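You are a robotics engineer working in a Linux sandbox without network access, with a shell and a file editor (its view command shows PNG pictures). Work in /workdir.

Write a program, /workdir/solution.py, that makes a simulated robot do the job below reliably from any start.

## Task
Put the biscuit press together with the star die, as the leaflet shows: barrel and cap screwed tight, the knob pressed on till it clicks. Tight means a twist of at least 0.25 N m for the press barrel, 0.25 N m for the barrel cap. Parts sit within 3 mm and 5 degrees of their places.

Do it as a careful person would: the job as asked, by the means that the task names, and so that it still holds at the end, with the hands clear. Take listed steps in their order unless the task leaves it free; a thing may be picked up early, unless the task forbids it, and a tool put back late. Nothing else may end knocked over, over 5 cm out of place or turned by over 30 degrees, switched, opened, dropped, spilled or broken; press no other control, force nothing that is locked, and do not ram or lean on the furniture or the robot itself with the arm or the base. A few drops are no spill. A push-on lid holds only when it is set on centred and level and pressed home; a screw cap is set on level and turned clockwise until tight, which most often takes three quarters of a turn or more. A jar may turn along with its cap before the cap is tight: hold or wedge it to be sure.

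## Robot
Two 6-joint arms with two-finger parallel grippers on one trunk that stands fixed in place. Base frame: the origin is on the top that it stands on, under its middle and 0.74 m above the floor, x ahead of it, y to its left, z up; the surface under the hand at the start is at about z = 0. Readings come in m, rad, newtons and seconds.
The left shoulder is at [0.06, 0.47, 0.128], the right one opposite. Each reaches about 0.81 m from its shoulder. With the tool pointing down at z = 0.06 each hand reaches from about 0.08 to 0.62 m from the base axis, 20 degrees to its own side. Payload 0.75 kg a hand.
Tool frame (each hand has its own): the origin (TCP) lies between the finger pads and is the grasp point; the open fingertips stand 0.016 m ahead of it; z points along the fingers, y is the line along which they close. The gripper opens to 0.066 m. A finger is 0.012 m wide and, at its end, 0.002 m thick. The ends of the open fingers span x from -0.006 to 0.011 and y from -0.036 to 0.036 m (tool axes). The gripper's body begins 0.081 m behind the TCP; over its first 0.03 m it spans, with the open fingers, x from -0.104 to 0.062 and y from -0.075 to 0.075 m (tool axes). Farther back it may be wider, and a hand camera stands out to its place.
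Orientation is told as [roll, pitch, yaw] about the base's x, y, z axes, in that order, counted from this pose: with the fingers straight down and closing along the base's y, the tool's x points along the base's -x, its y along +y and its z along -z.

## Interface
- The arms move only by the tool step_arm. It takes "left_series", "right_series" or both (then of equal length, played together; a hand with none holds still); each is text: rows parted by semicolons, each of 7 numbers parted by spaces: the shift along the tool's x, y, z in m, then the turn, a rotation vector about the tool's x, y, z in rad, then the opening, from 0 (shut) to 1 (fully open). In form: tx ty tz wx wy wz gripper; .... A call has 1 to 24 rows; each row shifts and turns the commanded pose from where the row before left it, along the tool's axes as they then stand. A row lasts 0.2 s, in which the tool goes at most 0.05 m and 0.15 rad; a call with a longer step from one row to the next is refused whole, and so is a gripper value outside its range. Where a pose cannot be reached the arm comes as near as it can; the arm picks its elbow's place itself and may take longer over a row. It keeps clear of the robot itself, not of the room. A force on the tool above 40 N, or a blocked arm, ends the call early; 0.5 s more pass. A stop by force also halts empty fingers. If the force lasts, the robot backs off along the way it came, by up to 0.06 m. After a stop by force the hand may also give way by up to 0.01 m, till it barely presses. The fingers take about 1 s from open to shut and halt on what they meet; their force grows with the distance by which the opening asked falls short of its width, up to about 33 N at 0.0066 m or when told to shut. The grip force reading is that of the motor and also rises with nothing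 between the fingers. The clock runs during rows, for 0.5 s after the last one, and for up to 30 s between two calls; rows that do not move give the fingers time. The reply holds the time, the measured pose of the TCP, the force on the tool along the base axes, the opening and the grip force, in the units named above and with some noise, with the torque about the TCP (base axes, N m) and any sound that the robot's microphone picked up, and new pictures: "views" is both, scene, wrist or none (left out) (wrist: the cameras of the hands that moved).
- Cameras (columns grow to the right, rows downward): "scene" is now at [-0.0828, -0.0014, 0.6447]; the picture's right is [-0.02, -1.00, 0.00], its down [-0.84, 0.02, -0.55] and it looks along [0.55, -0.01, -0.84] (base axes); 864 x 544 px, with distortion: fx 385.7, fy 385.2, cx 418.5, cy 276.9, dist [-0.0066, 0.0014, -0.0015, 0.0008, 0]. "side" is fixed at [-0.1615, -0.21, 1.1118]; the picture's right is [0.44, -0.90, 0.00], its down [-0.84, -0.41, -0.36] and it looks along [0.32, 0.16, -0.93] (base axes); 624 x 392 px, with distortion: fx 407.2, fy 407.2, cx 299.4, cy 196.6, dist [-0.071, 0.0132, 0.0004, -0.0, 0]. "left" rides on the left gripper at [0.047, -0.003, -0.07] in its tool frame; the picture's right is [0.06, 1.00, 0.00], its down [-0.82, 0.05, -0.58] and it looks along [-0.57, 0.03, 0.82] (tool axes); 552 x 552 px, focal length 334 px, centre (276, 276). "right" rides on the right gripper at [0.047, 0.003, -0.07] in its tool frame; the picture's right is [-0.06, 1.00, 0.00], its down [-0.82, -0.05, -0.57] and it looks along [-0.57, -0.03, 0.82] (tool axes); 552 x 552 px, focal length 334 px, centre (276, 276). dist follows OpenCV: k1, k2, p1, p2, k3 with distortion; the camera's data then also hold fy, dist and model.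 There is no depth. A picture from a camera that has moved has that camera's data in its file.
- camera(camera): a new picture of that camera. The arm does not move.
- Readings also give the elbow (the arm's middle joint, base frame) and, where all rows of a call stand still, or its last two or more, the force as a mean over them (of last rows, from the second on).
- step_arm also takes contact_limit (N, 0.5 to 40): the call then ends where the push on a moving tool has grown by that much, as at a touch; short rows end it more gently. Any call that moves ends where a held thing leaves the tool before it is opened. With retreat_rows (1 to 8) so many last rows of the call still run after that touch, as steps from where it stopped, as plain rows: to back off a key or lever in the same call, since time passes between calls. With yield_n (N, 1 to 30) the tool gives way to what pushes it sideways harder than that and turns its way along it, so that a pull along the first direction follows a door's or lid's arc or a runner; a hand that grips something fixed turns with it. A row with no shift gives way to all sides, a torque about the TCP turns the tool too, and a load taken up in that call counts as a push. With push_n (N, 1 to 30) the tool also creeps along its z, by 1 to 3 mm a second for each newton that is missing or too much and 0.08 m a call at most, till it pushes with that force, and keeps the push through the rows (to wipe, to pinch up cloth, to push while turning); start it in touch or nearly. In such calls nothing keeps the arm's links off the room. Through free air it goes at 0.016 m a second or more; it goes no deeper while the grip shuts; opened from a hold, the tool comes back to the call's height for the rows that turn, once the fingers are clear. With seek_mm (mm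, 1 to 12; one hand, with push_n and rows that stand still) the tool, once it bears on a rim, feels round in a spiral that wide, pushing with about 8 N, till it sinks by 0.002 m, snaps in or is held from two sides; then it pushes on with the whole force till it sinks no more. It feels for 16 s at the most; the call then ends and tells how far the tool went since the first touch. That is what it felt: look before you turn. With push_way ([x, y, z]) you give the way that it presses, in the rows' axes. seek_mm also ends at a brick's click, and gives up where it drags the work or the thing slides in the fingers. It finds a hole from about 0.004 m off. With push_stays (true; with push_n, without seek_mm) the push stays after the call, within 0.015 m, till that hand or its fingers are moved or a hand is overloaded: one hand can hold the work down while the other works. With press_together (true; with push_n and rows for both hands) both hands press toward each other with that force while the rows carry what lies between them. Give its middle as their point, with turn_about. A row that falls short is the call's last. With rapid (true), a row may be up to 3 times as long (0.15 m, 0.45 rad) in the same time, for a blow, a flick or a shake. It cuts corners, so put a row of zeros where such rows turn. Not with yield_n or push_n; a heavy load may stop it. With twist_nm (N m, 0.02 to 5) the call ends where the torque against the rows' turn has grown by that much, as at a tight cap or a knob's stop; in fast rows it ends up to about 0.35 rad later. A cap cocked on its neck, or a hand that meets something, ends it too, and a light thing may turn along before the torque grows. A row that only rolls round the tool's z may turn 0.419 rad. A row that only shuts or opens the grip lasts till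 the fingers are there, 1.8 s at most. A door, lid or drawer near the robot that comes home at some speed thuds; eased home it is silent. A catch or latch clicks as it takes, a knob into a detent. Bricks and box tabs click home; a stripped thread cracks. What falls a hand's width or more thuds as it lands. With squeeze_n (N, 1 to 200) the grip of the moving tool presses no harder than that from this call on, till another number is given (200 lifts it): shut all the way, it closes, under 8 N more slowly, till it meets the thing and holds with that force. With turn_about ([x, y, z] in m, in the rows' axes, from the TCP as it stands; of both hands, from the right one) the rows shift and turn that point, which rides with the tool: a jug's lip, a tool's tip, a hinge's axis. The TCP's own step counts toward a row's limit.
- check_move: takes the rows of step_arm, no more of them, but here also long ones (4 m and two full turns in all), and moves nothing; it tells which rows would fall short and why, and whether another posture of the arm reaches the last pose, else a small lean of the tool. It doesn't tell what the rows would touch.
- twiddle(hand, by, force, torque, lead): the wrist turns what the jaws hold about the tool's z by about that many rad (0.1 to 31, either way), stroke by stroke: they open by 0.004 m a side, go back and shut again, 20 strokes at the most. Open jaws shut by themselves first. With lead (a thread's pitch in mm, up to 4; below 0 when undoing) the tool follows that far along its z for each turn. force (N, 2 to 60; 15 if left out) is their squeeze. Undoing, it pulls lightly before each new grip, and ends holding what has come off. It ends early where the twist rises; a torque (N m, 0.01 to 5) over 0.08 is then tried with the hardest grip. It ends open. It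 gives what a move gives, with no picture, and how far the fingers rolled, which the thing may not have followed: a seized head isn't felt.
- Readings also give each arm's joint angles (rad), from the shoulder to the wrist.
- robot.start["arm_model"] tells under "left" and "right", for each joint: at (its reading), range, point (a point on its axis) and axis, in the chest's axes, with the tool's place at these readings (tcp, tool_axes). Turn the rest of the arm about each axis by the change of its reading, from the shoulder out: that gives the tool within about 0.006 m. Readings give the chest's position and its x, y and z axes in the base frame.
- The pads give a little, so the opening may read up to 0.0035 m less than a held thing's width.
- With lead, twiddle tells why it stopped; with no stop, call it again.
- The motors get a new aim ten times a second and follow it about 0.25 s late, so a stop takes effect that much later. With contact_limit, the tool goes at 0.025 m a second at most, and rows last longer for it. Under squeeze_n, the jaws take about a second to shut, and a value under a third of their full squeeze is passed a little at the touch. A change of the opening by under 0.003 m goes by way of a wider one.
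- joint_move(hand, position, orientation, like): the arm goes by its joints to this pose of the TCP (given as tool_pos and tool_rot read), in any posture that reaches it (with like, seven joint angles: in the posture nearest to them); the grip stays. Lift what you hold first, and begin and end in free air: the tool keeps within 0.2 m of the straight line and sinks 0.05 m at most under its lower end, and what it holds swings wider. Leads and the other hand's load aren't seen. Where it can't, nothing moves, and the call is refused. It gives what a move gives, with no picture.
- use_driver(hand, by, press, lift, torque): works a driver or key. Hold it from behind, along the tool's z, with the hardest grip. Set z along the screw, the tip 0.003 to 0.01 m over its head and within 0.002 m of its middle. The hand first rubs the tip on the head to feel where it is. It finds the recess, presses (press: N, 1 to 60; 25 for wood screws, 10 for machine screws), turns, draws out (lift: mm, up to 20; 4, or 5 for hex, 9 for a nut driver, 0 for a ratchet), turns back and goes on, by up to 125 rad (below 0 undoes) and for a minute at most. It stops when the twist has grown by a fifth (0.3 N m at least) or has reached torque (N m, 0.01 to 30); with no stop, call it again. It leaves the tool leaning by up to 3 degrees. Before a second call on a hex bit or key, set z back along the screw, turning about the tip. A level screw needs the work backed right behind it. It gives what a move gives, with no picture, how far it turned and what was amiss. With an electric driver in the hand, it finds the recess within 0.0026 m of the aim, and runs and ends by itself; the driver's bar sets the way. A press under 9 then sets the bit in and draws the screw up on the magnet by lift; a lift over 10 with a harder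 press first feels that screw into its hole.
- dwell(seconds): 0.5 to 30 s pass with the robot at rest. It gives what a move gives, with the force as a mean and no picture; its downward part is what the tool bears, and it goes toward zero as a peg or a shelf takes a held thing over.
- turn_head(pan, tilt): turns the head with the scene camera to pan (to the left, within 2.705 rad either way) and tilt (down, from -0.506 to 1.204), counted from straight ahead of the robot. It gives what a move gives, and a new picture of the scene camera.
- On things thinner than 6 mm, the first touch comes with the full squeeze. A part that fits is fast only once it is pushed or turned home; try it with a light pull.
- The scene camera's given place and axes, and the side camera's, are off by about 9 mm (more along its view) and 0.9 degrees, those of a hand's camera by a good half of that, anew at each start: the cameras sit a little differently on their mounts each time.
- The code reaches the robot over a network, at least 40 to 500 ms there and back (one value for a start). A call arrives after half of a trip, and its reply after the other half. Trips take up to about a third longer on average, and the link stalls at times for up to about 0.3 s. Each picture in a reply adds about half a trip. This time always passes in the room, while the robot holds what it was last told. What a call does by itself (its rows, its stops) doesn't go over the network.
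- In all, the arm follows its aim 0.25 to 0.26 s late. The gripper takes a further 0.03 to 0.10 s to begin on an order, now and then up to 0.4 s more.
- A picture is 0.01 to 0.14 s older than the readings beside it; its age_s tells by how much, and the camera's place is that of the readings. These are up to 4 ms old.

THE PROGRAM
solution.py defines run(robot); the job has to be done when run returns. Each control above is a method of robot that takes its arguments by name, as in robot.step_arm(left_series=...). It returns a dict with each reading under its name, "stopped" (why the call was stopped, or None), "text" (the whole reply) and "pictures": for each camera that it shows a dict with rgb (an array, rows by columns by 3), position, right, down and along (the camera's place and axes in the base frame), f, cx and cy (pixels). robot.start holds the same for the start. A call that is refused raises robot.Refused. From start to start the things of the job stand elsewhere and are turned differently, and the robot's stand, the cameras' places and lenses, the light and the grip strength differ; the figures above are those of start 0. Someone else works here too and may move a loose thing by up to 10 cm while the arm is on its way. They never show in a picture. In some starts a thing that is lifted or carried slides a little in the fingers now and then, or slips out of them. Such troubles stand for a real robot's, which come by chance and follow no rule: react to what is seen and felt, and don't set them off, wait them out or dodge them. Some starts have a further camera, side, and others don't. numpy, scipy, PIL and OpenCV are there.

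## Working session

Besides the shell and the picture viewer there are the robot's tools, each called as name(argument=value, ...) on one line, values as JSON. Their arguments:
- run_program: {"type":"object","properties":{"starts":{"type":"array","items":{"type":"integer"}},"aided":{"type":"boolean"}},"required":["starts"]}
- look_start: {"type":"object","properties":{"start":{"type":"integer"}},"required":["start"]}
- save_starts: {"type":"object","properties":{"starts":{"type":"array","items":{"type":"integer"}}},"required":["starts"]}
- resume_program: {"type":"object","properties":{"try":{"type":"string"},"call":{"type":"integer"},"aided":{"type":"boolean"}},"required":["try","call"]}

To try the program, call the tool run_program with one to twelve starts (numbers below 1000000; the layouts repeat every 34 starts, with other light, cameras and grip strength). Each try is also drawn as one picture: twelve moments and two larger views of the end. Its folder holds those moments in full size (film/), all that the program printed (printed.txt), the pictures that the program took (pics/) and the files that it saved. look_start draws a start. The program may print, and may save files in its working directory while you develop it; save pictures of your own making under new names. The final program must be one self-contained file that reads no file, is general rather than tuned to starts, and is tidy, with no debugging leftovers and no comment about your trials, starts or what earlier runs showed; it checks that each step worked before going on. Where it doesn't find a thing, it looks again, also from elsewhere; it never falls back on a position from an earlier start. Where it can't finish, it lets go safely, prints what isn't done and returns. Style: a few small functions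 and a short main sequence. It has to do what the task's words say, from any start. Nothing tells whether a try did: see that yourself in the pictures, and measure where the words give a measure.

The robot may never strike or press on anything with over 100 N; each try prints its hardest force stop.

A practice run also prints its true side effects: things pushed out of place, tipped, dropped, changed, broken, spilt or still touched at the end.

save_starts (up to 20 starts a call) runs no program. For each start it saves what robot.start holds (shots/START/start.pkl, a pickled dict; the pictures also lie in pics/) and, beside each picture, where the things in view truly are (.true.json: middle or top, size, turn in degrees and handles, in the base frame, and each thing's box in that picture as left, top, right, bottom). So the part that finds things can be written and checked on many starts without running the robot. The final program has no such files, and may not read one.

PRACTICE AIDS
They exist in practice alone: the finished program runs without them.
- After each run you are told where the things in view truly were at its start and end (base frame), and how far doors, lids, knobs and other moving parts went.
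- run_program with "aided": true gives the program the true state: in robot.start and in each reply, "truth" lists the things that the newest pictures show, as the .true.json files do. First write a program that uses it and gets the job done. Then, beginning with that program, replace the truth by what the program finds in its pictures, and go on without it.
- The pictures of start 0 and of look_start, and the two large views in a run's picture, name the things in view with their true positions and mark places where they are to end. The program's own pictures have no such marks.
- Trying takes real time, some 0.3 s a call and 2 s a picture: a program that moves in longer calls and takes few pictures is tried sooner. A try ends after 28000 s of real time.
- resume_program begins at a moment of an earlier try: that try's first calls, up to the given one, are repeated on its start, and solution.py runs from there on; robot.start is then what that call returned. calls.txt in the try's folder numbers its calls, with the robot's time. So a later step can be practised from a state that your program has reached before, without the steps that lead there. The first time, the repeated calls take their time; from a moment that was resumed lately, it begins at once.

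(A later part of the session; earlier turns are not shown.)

View /workdir/runs/019_start0/film.png

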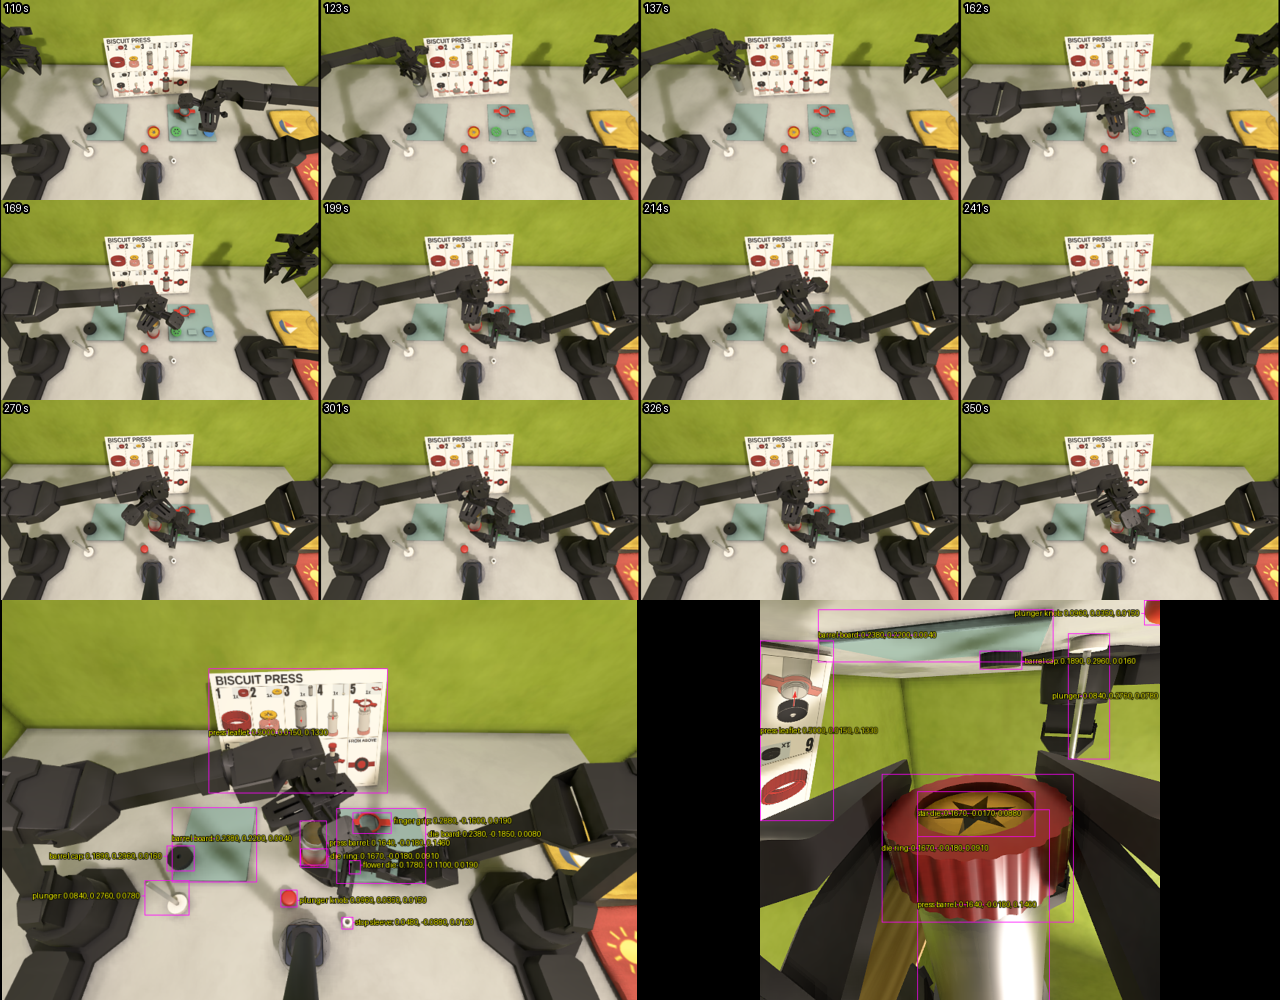

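```bash
cd /workdir && ls -la . src dev && cat build.sh && cat src/a_geometry.py src/b_shapes.py
```

```text
.:
total 84
drwxr-xr-x  9 agent agent  4096 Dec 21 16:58 .
drwxr-xr-x 22 root  root   4096 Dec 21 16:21 ..
-rwxr-xr-x  1 agent agent   328 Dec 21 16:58 build.sh
drwxr-xr-x  3 agent agent  4096 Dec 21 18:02 dev
-rw-r--r--  1 agent agent   793 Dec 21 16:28 lay.py
-rw-r--r--  1 agent agent   593 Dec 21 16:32 mont.py
drwxr-xr-x  2 agent agent  4096 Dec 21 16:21 pics
drwxr-xr-x 22 agent agent  4096 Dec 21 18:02 runs
drwxr-xr-x 42 agent agent  4096 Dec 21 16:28 shots
-rw-r--r--  1 agent agent 29621 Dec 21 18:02 solution.py
drwxr-xr-x  2 agent agent  4096 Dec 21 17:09 src
drwxr-xr-x  3 agent agent  4096 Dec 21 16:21 start0
drwxr-xr-x  2 agent agent  4096 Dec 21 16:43 v

dev:
total 4640
drwxr-xr-x 3 agent agent    4096 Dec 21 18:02 .
drwxr-xr-x 9 agent agent    4096 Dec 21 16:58 ..
-rw-r--r-- 1 agent agent     278 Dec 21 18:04 H.pkl
drwxr-xr-x 2 agent agent    4096 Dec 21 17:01 __pycache__
-rw-r--r-- 1 agent agent    2815 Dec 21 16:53 ba.py
-rw-r--r-- 1 agent agent    3445 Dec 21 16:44 boardfit.py
-rw-r--r-- 1 agent agent    4145 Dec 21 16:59 cal.pkl
-rw-r--r-- 1 agent agent     702 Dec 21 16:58 cal0.py
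-rw-r--r-- 1 agent agent    1172 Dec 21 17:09 e1.py
-rw-r--r-- 1 agent agent    1254 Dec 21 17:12 e2.py
-rw-r--r-- 1 agent agent     607 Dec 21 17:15 e3.py
-rw-r--r-- 1 agent agent     820 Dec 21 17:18 e4.py
-rw-r--r-- 1 agent agent    1798 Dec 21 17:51 e5.py
-rw-r--r-- 1 agent agent    1388 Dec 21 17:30 e6.py
-rw-r--r-- 1 agent agent    1128 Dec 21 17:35 e7.py
-rw-r--r-- 1 agent agent    1180 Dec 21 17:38 e7b.py
-rw-r--r-- 1 agent agent    1821 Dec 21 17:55 e8.py
-rw-r--r-- 1 agent agent     603 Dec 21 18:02 e9.py
-rw-r--r-- 1 agent agent 1468428 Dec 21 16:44 fit0.pkl
-rw-r--r-- 1 agent agent 1528860 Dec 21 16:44 fit12.pkl
-rw-r--r-- 1 agent agent 1589360 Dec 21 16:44 fit9.pkl
-rw-r--r-- 1 agent agent    1562 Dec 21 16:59 geo.py
-rw-r--r-- 1 agent agent    1378 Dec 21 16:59 grip.py
-rw-r--r-- 1 agent agent    6490 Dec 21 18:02 hooks.py
-rw-r--r-- 1 agent agent    2132 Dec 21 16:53 kin.py
-rw-r--r-- 1 agent agent     419 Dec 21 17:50 p5.py
-rw-r--r-- 1 agent agent     554 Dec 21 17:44 p7.py
-rw-r--r-- 1 agent agent     618 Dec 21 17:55 p8.py
-rw-r--r-- 1 agent agent     592 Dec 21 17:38 plot.py
-rw-r--r-- 1 agent agent    1523 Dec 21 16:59 prof.py
-rw-r--r-- 1 agent agent   22528 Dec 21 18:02 sol.py
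-rw-r--r-- 1 agent agent     256 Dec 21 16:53 t1.py
-rw-r--r-- 1 agent agent     835 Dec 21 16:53 t2.py
-rw-r--r-- 1 agent agent    1287 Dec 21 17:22 t3.py

src:
total 36
drwxr-xr-x 2 agent agent 4096 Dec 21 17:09 .
drwxr-xr-x 9 agent agent 4096 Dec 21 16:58 ..
-rw-r--r-- 1 agent agent 4089 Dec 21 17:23 a_geometry.py
-rw-r--r-- 1 agent agent 5028 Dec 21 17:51 b_shapes.py
-rw-r--r-- 1 agent agent 7815 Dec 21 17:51 c_vision.py
-rw-r--r-- 1 agent agent 5596 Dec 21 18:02 d_arm.py
#!/bin/bash
# build.sh [devtail]  -> solution.py ; dev/sol.py is the importable copy
cd /workdir; cat src/*.py > dev/sol.py; cp dev/sol.py solution.py
if [ -n "$1" ]; then cat dev/hooks.py "$1" >> solution.py; fi
python3 -m pyflakes dev/sol.py 2>/dev/null; python3 -c "import ast;ast.parse(open('/workdir/solution.py').read())"
"""Puts the biscuit press together with the star die, in the leaflet's order.

The arms first calibrate themselves on the two boards. Every part is then found by matching its
outline in the pictures, and all moves are checked against a model of what stands on the table.
Lengths are in metres, except in the tables of shapes; poses are 4 x 4 matrices in the base frame.
"""
import functools
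import itertools

import cv2
import numpy as np
from scipy.spatial.transform import Rotation

MM = 0.001
DEG = np.pi / 180
X, Y, Z = np.eye(3)


class Trouble(Exception):
    """A step did not work; the text says what was seen or felt."""


# ---------------------------------------------------------------- poses and kinematics

def turn(vector):
    return cv2.Rodrigues(np.asarray(vector, float))[0]


def turn_vector(rotation):
    return Rotation.from_matrix(rotation).as_rotvec()


def pose(rotation=np.eye(3), position=(0, 0, 0)):
    result = np.eye(4)
    result[:3, :3], result[:3, 3] = rotation, position
    return result


def shift(vector):
    return pose(position=vector)


def nudge(six):
    """The pose given by a shift and a rotation vector."""
    return pose(turn(six[3:]), six[:3])


def inverse(frame):
    return pose(frame[:3, :3].T, -frame[:3, :3].T @ frame[:3, 3])


def apply(frame, points):
    return np.asarray(points) @ frame[:3, :3].T + frame[:3, 3]


def norm(vectors):
    return np.linalg.norm(vectors, axis=-1)


def unit(vectors):
    return vectors / (norm(vectors)[..., None] + 1e-12)


def heading(angle):
    return np.stack([np.cos(angle), np.sin(angle), 0 * angle], -1)


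def lean(frame):
    """The angle between a part's axis and the vertical."""
    return np.arccos(np.clip(frame[2, 2], -1, 1))


DOWN = np.diag([-1.0, 1.0, -1.0])
SHOULDER = {"left": np.array([0.06, 0.47, 0.1283]), "right": np.array([0.06, -0.47, 0.1283])}
JOINT_SIGNS = {"left": np.array([-1, 1, 1, -1, 1, -1]), "right": np.ones(6)}
JOINT_AXES = np.array([Z, Y, Y, Z, Y, Z])
JOINT_STEPS = np.array([[0, 0, 0], [0, 0, 0], [0.05955, 0, 0.3], [0, 0, 0.2], [0, 0, 0.1], [0, 0, 0.2]])
JOINT_LOW = np.array([-2.0, -1.5, 0.45, -2.9, -1.7, -2.93])
JOINT_HIGH = np.array([2.0, 1.17, 2.95, 2.9, 2.12, 2.93])


def tool_rotation(azimuth, tilt=0.0):
    """Fingers down, closing across the azimuth, and tilted to point toward it."""
    return turn(Z * azimuth) @ turn(-Y * tilt) @ DOWN


def link_frames(hand, joints):
    """The frames after each joint; the last one is the tool's."""
    frames = [shift(SHOULDER[hand])]
    for axis, step, angle in zip(JOINT_AXES, JOINT_STEPS, joints):
        frames.append(frames[-1] @ pose(turn(axis * angle), step))
    return frames[1:]


def tool_pose(hand, joints):
    return link_frames(hand, joints)[-1]


def joints_for(hand, tool, near=np.zeros(6)):
    """The elbow-up joint angles for a tool pose, with the wrist's rolls nearest to given ones."""
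    wrist = tool[:3, 3] - tool[:3, 2] * JOINT_STEPS[5, 2] - SHOULDER[hand]
    upper, fore = norm(JOINT_STEPS[2]), JOINT_STEPS[3:5, 2].sum()
    crank = np.arctan2(*JOINT_STEPS[2, ::2])
    bend = np.arccos(np.clip((wrist @ wrist - upper ** 2 - fore ** 2) / (2 * upper * fore), -1, 1))
    waist = np.arctan2(wrist[1], wrist[0])
    pitch = np.arctan2(norm(wrist[:2]), wrist[2]) - np.arctan2(fore * np.sin(bend), upper + fore * np.cos(bend))
    rest = (turn(Z * waist) @ turn(Y * (pitch + bend))).T @ tool[:3, :3]
    roll = np.arctan2(rest[1, 2], rest[0, 2])
    roll -= np.pi * np.round((roll - near[3]) / np.pi)
    rest = turn(-Z * roll) @ rest
    spin = np.arctan2(rest[1, 0], rest[1, 1])
    spin -= 2 * np.pi * np.round((spin - near[5]) / (2 * np.pi))
    return np.array([waist, pitch - crank, bend + crank, roll, np.arctan2(rest[0, 2], rest[2, 2]), spin])


def in_range(joints):
    return bool(np.all(joints > JOINT_LOW) and np.all(joints < JOINT_HIGH))


def slopes(function, x, step=1e-5):
    """A function's value at x and its derivatives there."""
    value = function(x)
    return value, np.stack([(function(x + step * way) - value) / step for way in np.eye(len(x))], -1)


# ---------------------------------------------------------------- shapes

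class Shape:
    """A turned part, given by closed (radius, height) profiles in mm, and any further straight edges."""

    def __init__(self, colour, *profiles, lines=()):
        self.colour, self.profiles = colour, profiles
        loops = [np.array(profile, float) * MM for profile in profiles]
        self.corners = np.vstack(loops)
        self.sides = np.vstack([np.roll(loop, -1, 0) - loop for loop in loops])
        self.before = np.vstack([loop - np.roll(loop, 1, 0) for loop in loops])
        self.lines = np.array(lines, float).reshape(-1, 2, 3) * MM
        self.radius, self.height = self.corners.max(0)

    def hides(self, points, eye):
        """Which points (in the part's frame) the part itself hides from the eye."""
        ray = unit(eye - points)[:, None]
        start = points[:, None] + ray * 0.3 * MM
        (r, z), (dr, dz) = self.corners.T, self.sides.T
        a = dz * r + dr * (start[..., 2] - z)
        b = dr * ray[..., 2]
        qa = dz ** 2 * (ray[..., :2] ** 2).sum(-1) - b ** 2 + 1e-18
        qb = dz ** 2 * (ray * start)[..., :2].sum(-1) - a * b
        qc = dz ** 2 * (start[..., :2] ** 2).sum(-1) - a ** 2
        gap = qb ** 2 - qa * qc + np.where(dz == 0, 1e-9 * qb ** 2, -(qa * 0.4 * MM) ** 2)
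        hidden = np.zeros(len(points), bool)
        for sign in (1, -1):
            reach = (-qb + sign * np.sqrt(np.maximum(gap, 0))) / qa
            hit = start + ray * reach[..., None]
            along = ((norm(hit[..., :2]) - r) * dr + (hit[..., 2] - z) * dz) / (dr ** 2 + dz ** 2)
            hidden |= ((gap >= 0) & (reach > 0) & (along > 0) & (along < 1)).any(1)
        return hidden

    def edges(self, eye, spacing):
        """Points on the edges that show from the eye, and the edges' directions, in the part's frame."""
        points, ways = [], []
        away, azimuth = norm(eye[:2]), np.arctan2(eye[1], eye[0])

        def straight(a, b):
            count = int(norm(b - a) / spacing + 0.5)
            points.append(a + np.outer((np.arange(count) + 0.5) / max(count, 1), b - a))
            ways.append(np.tile(unit(b - a), (count, 1)))

        for (r, z), side, before in zip(self.corners, self.sides, self.before):
            if r > 0 and before[0] * side[1] > before[1] * side[0]:
                angle = np.linspace(0, 2 * np.pi, max(10, int(2 * np.pi * r / spacing)), endpoint=False)
                facing = [s[1] * (away * np.cos(angle) - r) - s[0] * (eye[2] - z) > 0 for s in (side, before)]
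                sharp = unit(side) @ unit(before) < 0.65
                angle = azimuth + angle[(facing[0] != facing[1]) | (sharp & facing[0])]
                points.append(r * heading(angle) + z * Z)
                ways.append(heading(angle + np.pi / 2))
            touch = r + side[0] * (eye[2] - z) / side[1] if side[1] > 0 else np.inf
            for sign in (1, -1) if abs(touch) < away else ():
                out = heading(azimuth + sign * np.arccos(touch / away))
                straight(r * out + z * Z, (r + side[0]) * out + (z + side[1]) * Z)
        for a, b in self.lines:
            straight(a, b)
        points, ways = np.vstack(points), np.vstack(ways)
        seen = ~self.hides(points, eye)
        return points[seen], ways[seen]

    def skin(self, spacing):
        """Points spread over the part's surface."""
        rings = []
        for corner, side in zip(self.corners, self.sides):
            count = int(norm(side) / spacing) + 1
            for r, z in corner + np.outer((np.arange(count) + 0.5) / count, side):
                rings.append(r * heading(np.arange(0, 2 * np.pi - 1e-6, spacing / (r + 1e-6))) + z * Z)
        return np.vstack(rings)

    def hull(self):
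        circle = heading(np.arange(16) * np.pi / 8)
        return np.vstack([r * circle + z * Z for r, z in self.corners] + list(self.lines))


def tube(inner, outer, height):
    return [(inner, 0), (outer, 0), (outer, height), (inner, height)]


def wing_edges(sign):
    corners = [(sign * x, y, 6) for x, y in [(29, 10), (54, 10), (54, -10), (29, -10)]]
    return list(zip(corners, corners[1:]))


SHAPES = {
    "ring": Shape("red", [(18.75, 0), (28.1, 0), (28.1, 18), (24.5, 18), (24.5, 4), (18.75, 4)]),
    "die": Shape("yellow", tube(0, 23.7, 4.5)),
    "barrel": Shape("steel", [(21.9, 0), (23.3, 0), (23.9, 0.8), (23.9, 92), (27.4, 92), (27.4, 95), (23.9, 95),
                              (23.9, 109.2), (23.2, 110), (21.9, 110)]),
    "plunger": Shape("white", [(0, 0), (20.4, 0), (20.4, 12.5), (4.45, 12.5), (4.45, 153), (2.9, 155), (0, 155)]),
    "grip": Shape("red", tube(24.5, 30, 6), lines=wing_edges(1) + wing_edges(-1)),
    "cap": Shape("black", [(24.5, 0), (27.7, 0), (27.7, 16), (5.1, 16), (5.1, 12), (24.5, 12)]),
    "sleeve": Shape("white", tube(4.9, 10.1, 24)),
    "knob": Shape("red", [(4.5, 0), (11, 0), (11, 14), (15, 15.5), (16.7, 18.3), (16.7, 25), (15.4, 27.8), (13, 29),
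                          (0, 29), (0, 12), (4.5, 12)]),
}
```

```bash
cd /workdir && cat src/c_vision.py src/d_arm.py
```

```text
# ---------------------------------------------------------------- pictures

class View:
    """An undistorted picture, the pose of its camera and the pixels that something else covers."""

    def __init__(self, picture):
        rgb = np.ascontiguousarray(picture["rgb"])
        self.focal = np.array([picture["f"], picture.get("fy", picture["f"])])
        self.centre = np.array([picture["cx"], picture["cy"]]) - 0.5
        if "dist" in picture:
            matrix = np.diag([*self.focal, 1.0])
            matrix[:2, 2] = self.centre
            rgb = cv2.undistort(rgb, matrix, np.array(picture["dist"], float))
        self.rgb = cv2.GaussianBlur(rgb.astype(np.float32), (0, 0), 0.7)
        axes = np.stack([picture["right"], picture["down"], picture["along"]], 1)
        self.camera = pose(Rotation.from_matrix(axes).as_matrix(), picture["position"])
        self.covered = np.ones(rgb.shape[:2], np.float32)
        self.covered[3:-3, 3:-3] = 0
        self.screens = []

    def project(self, points, camera=None):
        local = apply(inverse(self.camera if camera is None else camera), points)
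        return local[..., :2] / np.maximum(local[..., 2:], 0.005) * self.focal + self.centre

    def at_height(self, pixels, height):
        """The points of a level plane that these pixels show."""
        rays = np.insert((pixels - self.centre) / self.focal, 2, 1, axis=-1) @ self.camera[:3, :3].T
        eye = self.camera[:3, 3]
        return eye + rays * (height - eye[2]) / np.minimum(rays[..., 2:], -1e-3)

    def cover(self, points, margin=3):
        outline = cv2.convexHull(np.clip(self.project(points), -5000, 5000).astype(np.int32))
        cv2.fillConvexPoly(self.covered, outline, 1)
        cv2.polylines(self.covered, [outline], True, 1, 2 * margin)

    def shows(self, pixels):
        return sample(self.covered, pixels, 1) == 0

    def across(self, points, ways):
        """The pixels of points on edges, and the edges' normals in the picture."""
        pixels = self.project(points)
        along = unit(self.project(points + ways * 1e-4) - pixels)
        return pixels, along[:, ::-1] * [1, -1]

    def outline(self, shape, place, step):
        """A part's edge points, about step pixels apart: in its own frame, as pixels, and their normals."""
        eye = apply(inverse(place), self.camera[:3, 3])
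        points, ways = shape.edges(eye, step * norm(eye - Z * shape.height / 2) / self.focal[0])
        for other, at in self.screens:
            if other is not shape:
                seen = ~other.hides(apply(inverse(at) @ place, points), apply(inverse(at), self.camera[:3, 3]))
                points, ways = points[seen], ways[seen]
        return (points, *self.across(apply(place, points), ways @ place[:3, :3].T))

    def edge_maps(self):
        """For eight directions of the normal, how near each pixel is to a clear edge (0 to 1)."""
        dx, dy = (cv2.Sobel(self.rgb, -1, *order) / 8 for order in ((1, 0), (0, 1)))
        normals = heading(np.arange(8) * np.pi / 8).astype(np.float32)
        slope = np.array([norm(dx * nx + dy * ny) for nx, ny, _ in normals])
        maps = np.clip(slope / 4 - 0.25, 0, 1) * np.clip((slope / (slope.max(0) + 1e-3) - 0.85) * 10, 0, 1)
        for k, normal in enumerate(normals[:, 1::-1].round().astype(int)):
            maps[k] *= slope[k] >= np.maximum(np.roll(slope[k], normal, (0, 1)), np.roll(slope[k], -normal, (0, 1)))
            maps[k] = cv2.GaussianBlur(cv2.dilate(maps[k], np.ones((3, 3))), (0, 0), 0.8)
        return maps

    def support(self, pixels, normals):
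        """Over the last axis: how much edge lies under these pixels, and how many of them show."""
        column, row = np.moveaxis(np.clip(pixels + 0.5, 0, np.array(self.covered.shape[::-1]) - 1).astype(int), -1, 0)
        way = np.round(np.arctan2(normals[:, 1], normals[:, 0]) * 8 / np.pi).astype(int) % 8
        seen = 1 - self.covered[row, column]
        return np.array([(self.edge_maps[way, row, column] * seen).sum(-1), seen.sum(-1)])

    def nearest_edges(self, pixels, normals, spread):
        """For each pixel, the distance along its normal to the likeliest edge, and that edge's strength."""
        reach = int(3 * spread) + 2
        offsets = np.arange(-reach - 1, reach + 1.1, 0.5)
        profile = sample(self.rgb, pixels[:, None] + normals[:, None] * offsets[:, None], 0)
        slope = norm(profile[:, 2:] - profile[:, :-2])
        before, middle, after = slope[:, :-2], slope[:, 1:-1], slope[:, 2:]
        offsets = offsets[2:-2] + 0.25 * (before - after) / np.minimum(before - 2 * middle + after, -1e-6)
        merit = np.log(np.minimum(middle, 60) + 1e-3) - (offsets / spread) ** 2 / 2
        merit[(middle < before) | (middle < after)] = -np.inf
        best = np.arange(len(pixels)), merit.argmax(1)
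        found = np.isfinite(merit[best])
        return np.where(found, offsets[best], 0), middle[best] * found


def sample(image, pixels, outside):
    if not pixels.size:
        return np.zeros(pixels.shape[:-1] + image.shape[2:])
    grid = pixels.reshape(len(pixels), -1, 2).astype(np.float32)
    values = cv2.remap(image, grid, None, cv2.INTER_LINEAR, borderValue=[outside] * 3)
    return values.reshape(pixels.shape[:-1] + image.shape[2:])


def scan(shape, views, place, shifts):
    """How well the part's outline lies on edges after each of these shifts."""
    found, seen, count = np.zeros((3, len(shifts)))
    for view in views:
        points, _, normals = view.outline(shape, place, 4)
        support = view.support(view.project(apply(place, points) + shifts[:, None]), normals)
        found, seen, count = found + support[0], seen + support[1], count + len(points)
    return (found + 0.3 * (count - seen)) / count


def fit(shape, views, guess, doubt, pivot, x=np.zeros(6)):
    """Moves a part onto the edges nearby; doubt tells how far it may shift and turn in the pivot's frame.

    Returns its pose and the share of its outline that lies on edges.
    """
    doubt, share = np.asarray(doubt) + 1e-9, 0.0

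    def moved(x):
        return pivot @ nudge(x) @ inverse(pivot) @ guess

    for spread in (3, 2, 1.5, 1, 1, 0.7, 0.7):
        matrix, pull, hits = np.diag(doubt ** -2), -x / doubt ** 2, []
        for view in views:
            points, pixels, normals = view.outline(shape, moved(x), 4)
            seen = view.shows(pixels)
            points, pixels, normals = points[seen], pixels[seen], normals[seen]
            if len(points) < 8:
                continue
            miss, strength = view.nearest_edges(pixels, normals, spread)
            slope = slopes(lambda x: (view.project(apply(moved(x), points)) * normals).sum(1), x)[1]
            weight = strength / (strength + 8) / (1 + (miss / spread) ** 2) ** 2 / spread ** 2 / 4
            matrix += slope.T @ (slope * weight[:, None])
            pull += slope.T @ (miss * weight)
            hits.append((abs(miss) < 1.2) * np.clip(strength / 8, 0, 1))
        x = x + np.linalg.solve(matrix, pull)
        share = np.concatenate(hits).mean() if hits else 0.0
    return moved(x), share


def locate(shape, views, guess, doubt, pivot=None):
    """Like fit, but it first searches as far as three times the doubt."""
    pivot = shift(guess[:3, 3]) if pivot is None else pivot
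    steps = [np.linspace(-3 * size, 3 * size, 1 + 2 * min(int(size / (0.3 * MM)), 20)) for size in doubt[:3]]
    shifts = np.array(list(itertools.product(*steps)))
    scores, results = scan(shape, views, guess, shifts @ pivot[:3, :3].T), []
    for _ in range(3):
        best = shifts[scores.argmax()]
        results.append(fit(shape, views, guess, doubt, pivot, np.r_[best, 0, 0, 0]))
        scores[norm(shifts - best) < 2 * MM] = 0
    return max(results, key=lambda result: result[1])


# ---------------------------------------------------------------- the arms

MOUNT = {"left": nudge([0.0473, -0.00285, -0.07005, -0.4899, -0.4614, 1.4589]),
         "right": nudge([0.0473, 0.00285, -0.07005, -0.4691, -0.4976, 1.5737])}
FULL_OPENING = 0.066
SLACK = np.array([0, 0.06, 0.03, 0, -0.06, 0])


def corners(*ranges):
    return np.array(list(itertools.product(*ranges)), float)


def fingers(width):
    """The corners of the two fingers in the tool's frame: four at the tip, then four at the root."""
    finger = np.vstack([corners((-3, 9), (0, 2), [16.5]), corners((-28, 28), (5, 29), [-55])]) * MM + Y * width / 2
    return [finger, finger * [1, -1, 1]]


def between(start, end, share):
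    """The pose that lies this share of the straight way from start to end."""
    return pose(turn(turn_vector(end[:3, :3] @ start[:3, :3].T) * share) @ start[:3, :3],
                start[:3, 3] + (end[:3, 3] - start[:3, 3]) * share)


def difference(start, end):
    return np.r_[end[:3, 3] - start[:3, 3], turn_vector(end[:3, :3] @ start[:3, :3].T)]


class Arm:
    """One arm. It takes and gives true poses: errors holds those of its joints, base and camera mount."""

    def __init__(self, robot, hand, readings):
        self.robot, self.hand, self.readings = robot, hand, readings
        self.errors, self.opening = np.zeros(18), 1.0

    def reading(self, name):
        return np.array(self.readings[f"{self.hand}_{name}"])

    def call(self, control, **arguments):
        self.readings.update(getattr(self.robot, control)(**arguments))
        return self.readings["stopped"]

    def base(self, errors):
        return shift(SHOULDER[self.hand]) @ nudge(errors[6:12]) @ shift(-SHOULDER[self.hand])

    def true_pose(self, joints, errors=None):
        errors = self.errors if errors is None else errors
        return self.base(errors) @ tool_pose(self.hand, joints + errors[:6])

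    def solve(self, tool, near=None):
        near = self.joints if near is None else near
        return joints_for(self.hand, inverse(self.base(self.errors)) @ tool, near + self.errors[:6]) - self.errors[:6]

    @property
    def joints(self):
        """The joint readings, made finer by the reading of the tool's position."""
        rough = np.delete(self.reading("joint angles"), 2) * JOINT_SIGNS[self.hand]
        position, slope = slopes(lambda joints: tool_pose(self.hand, joints)[:3, 3], rough)
        return rough + np.linalg.pinv(slope) @ (self.reading("tool_pos") - position)

    @property
    def tool(self):
        return self.true_pose(self.joints)

    @property
    def mount(self):
        return MOUNT[self.hand] @ nudge(self.errors[12:])

    def follow(self, path, pace=1.0, **options):
        """Goes through these joint angles; returns why the robot stopped early, if it did."""
        rows, last = [], tool_pose(self.hand, self.joints)
        for joints in path:
            start, end = last, tool_pose(self.hand, joints)
            way = difference(start, end)
            count = int(max(norm(way[:3]) / 0.03, norm(way[3:]) / 0.13) / pace) + 1
            for share in np.arange(1, count + 1) / count:
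                step, last = inverse(last) @ between(start, end, share), between(start, end, share)
                rows.append([*step[:3, 3], *turn_vector(step[:3, :3])])
        return self.play(rows, **options)

    def play(self, rows, **options):
        for first in range(0, len(rows), 24):
            series = "; ".join(" ".join(f"{x:.6f}" for x in [*row, self.opening]) for row in rows[first:first + 24])
            stopped = self.call("step_arm", **{f"{self.hand}_series": series}, **options)
            if stopped:
                return stopped
        return None

    def line(self, target, pace=1.0, **options):
        start = self.tool
        count = int(norm(difference(start, target)) / 0.1) + 1
        return self.follow([self.solve(between(start, target, (k + 1) / count)) for k in range(count)], pace, **options)

    def hover(self, target):
        """Comes down to the target with the slack of shoulder and elbow taken up."""
        self.line(shift(Z * 0.015) @ target)
        self.follow([self.joints - SLACK, self.joints], 0.5)
        self.line(target, 0.3)

    def creep(self, target, point=np.zeros(3), way=-Z, least=1.5 * MM):
        """Goes to the target in small steps and keeps a point of the tool in line; something in the way ends it.

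        Returns the distance that is left.
        """
        unanswered = 0.0
        while True:
            miss = apply(target, point) - apply(self.tool, point)
            left = miss @ way
            if left < 0.4 * MM or unanswered > 5 * MM:
                return left
            step = np.clip(left / 4, least, 8 * MM)
            self.line(shift(0.6 * (miss - left * way) + step * way) @ self.tool)
            gone = left - (apply(target, point) - apply(self.tool, point)) @ way
            unanswered = max(0, unanswered + min(step, 2 * MM) - 2.5 * max(gone, 0))
            TRACE.append(np.r_[apply(self.tool, point) - apply(target, point), step, unanswered, self.reading("wrist_force")[2] / 1e3] * 1e3)

    def grip(self, width, **options):
        self.opening = min(1.0, width / FULL_OPENING)
        self.play([np.zeros(6)], **options)

    def look(self):
        self.call("dwell", seconds=0.5)
        view = View(self.robot.camera(camera=self.hand)["pictures"][self.hand])
        view.camera = self.tool @ self.mount
        for finger in fingers(self.reading("width")):
            view.cover(apply(self.tool, finger), 6)
        return view
```

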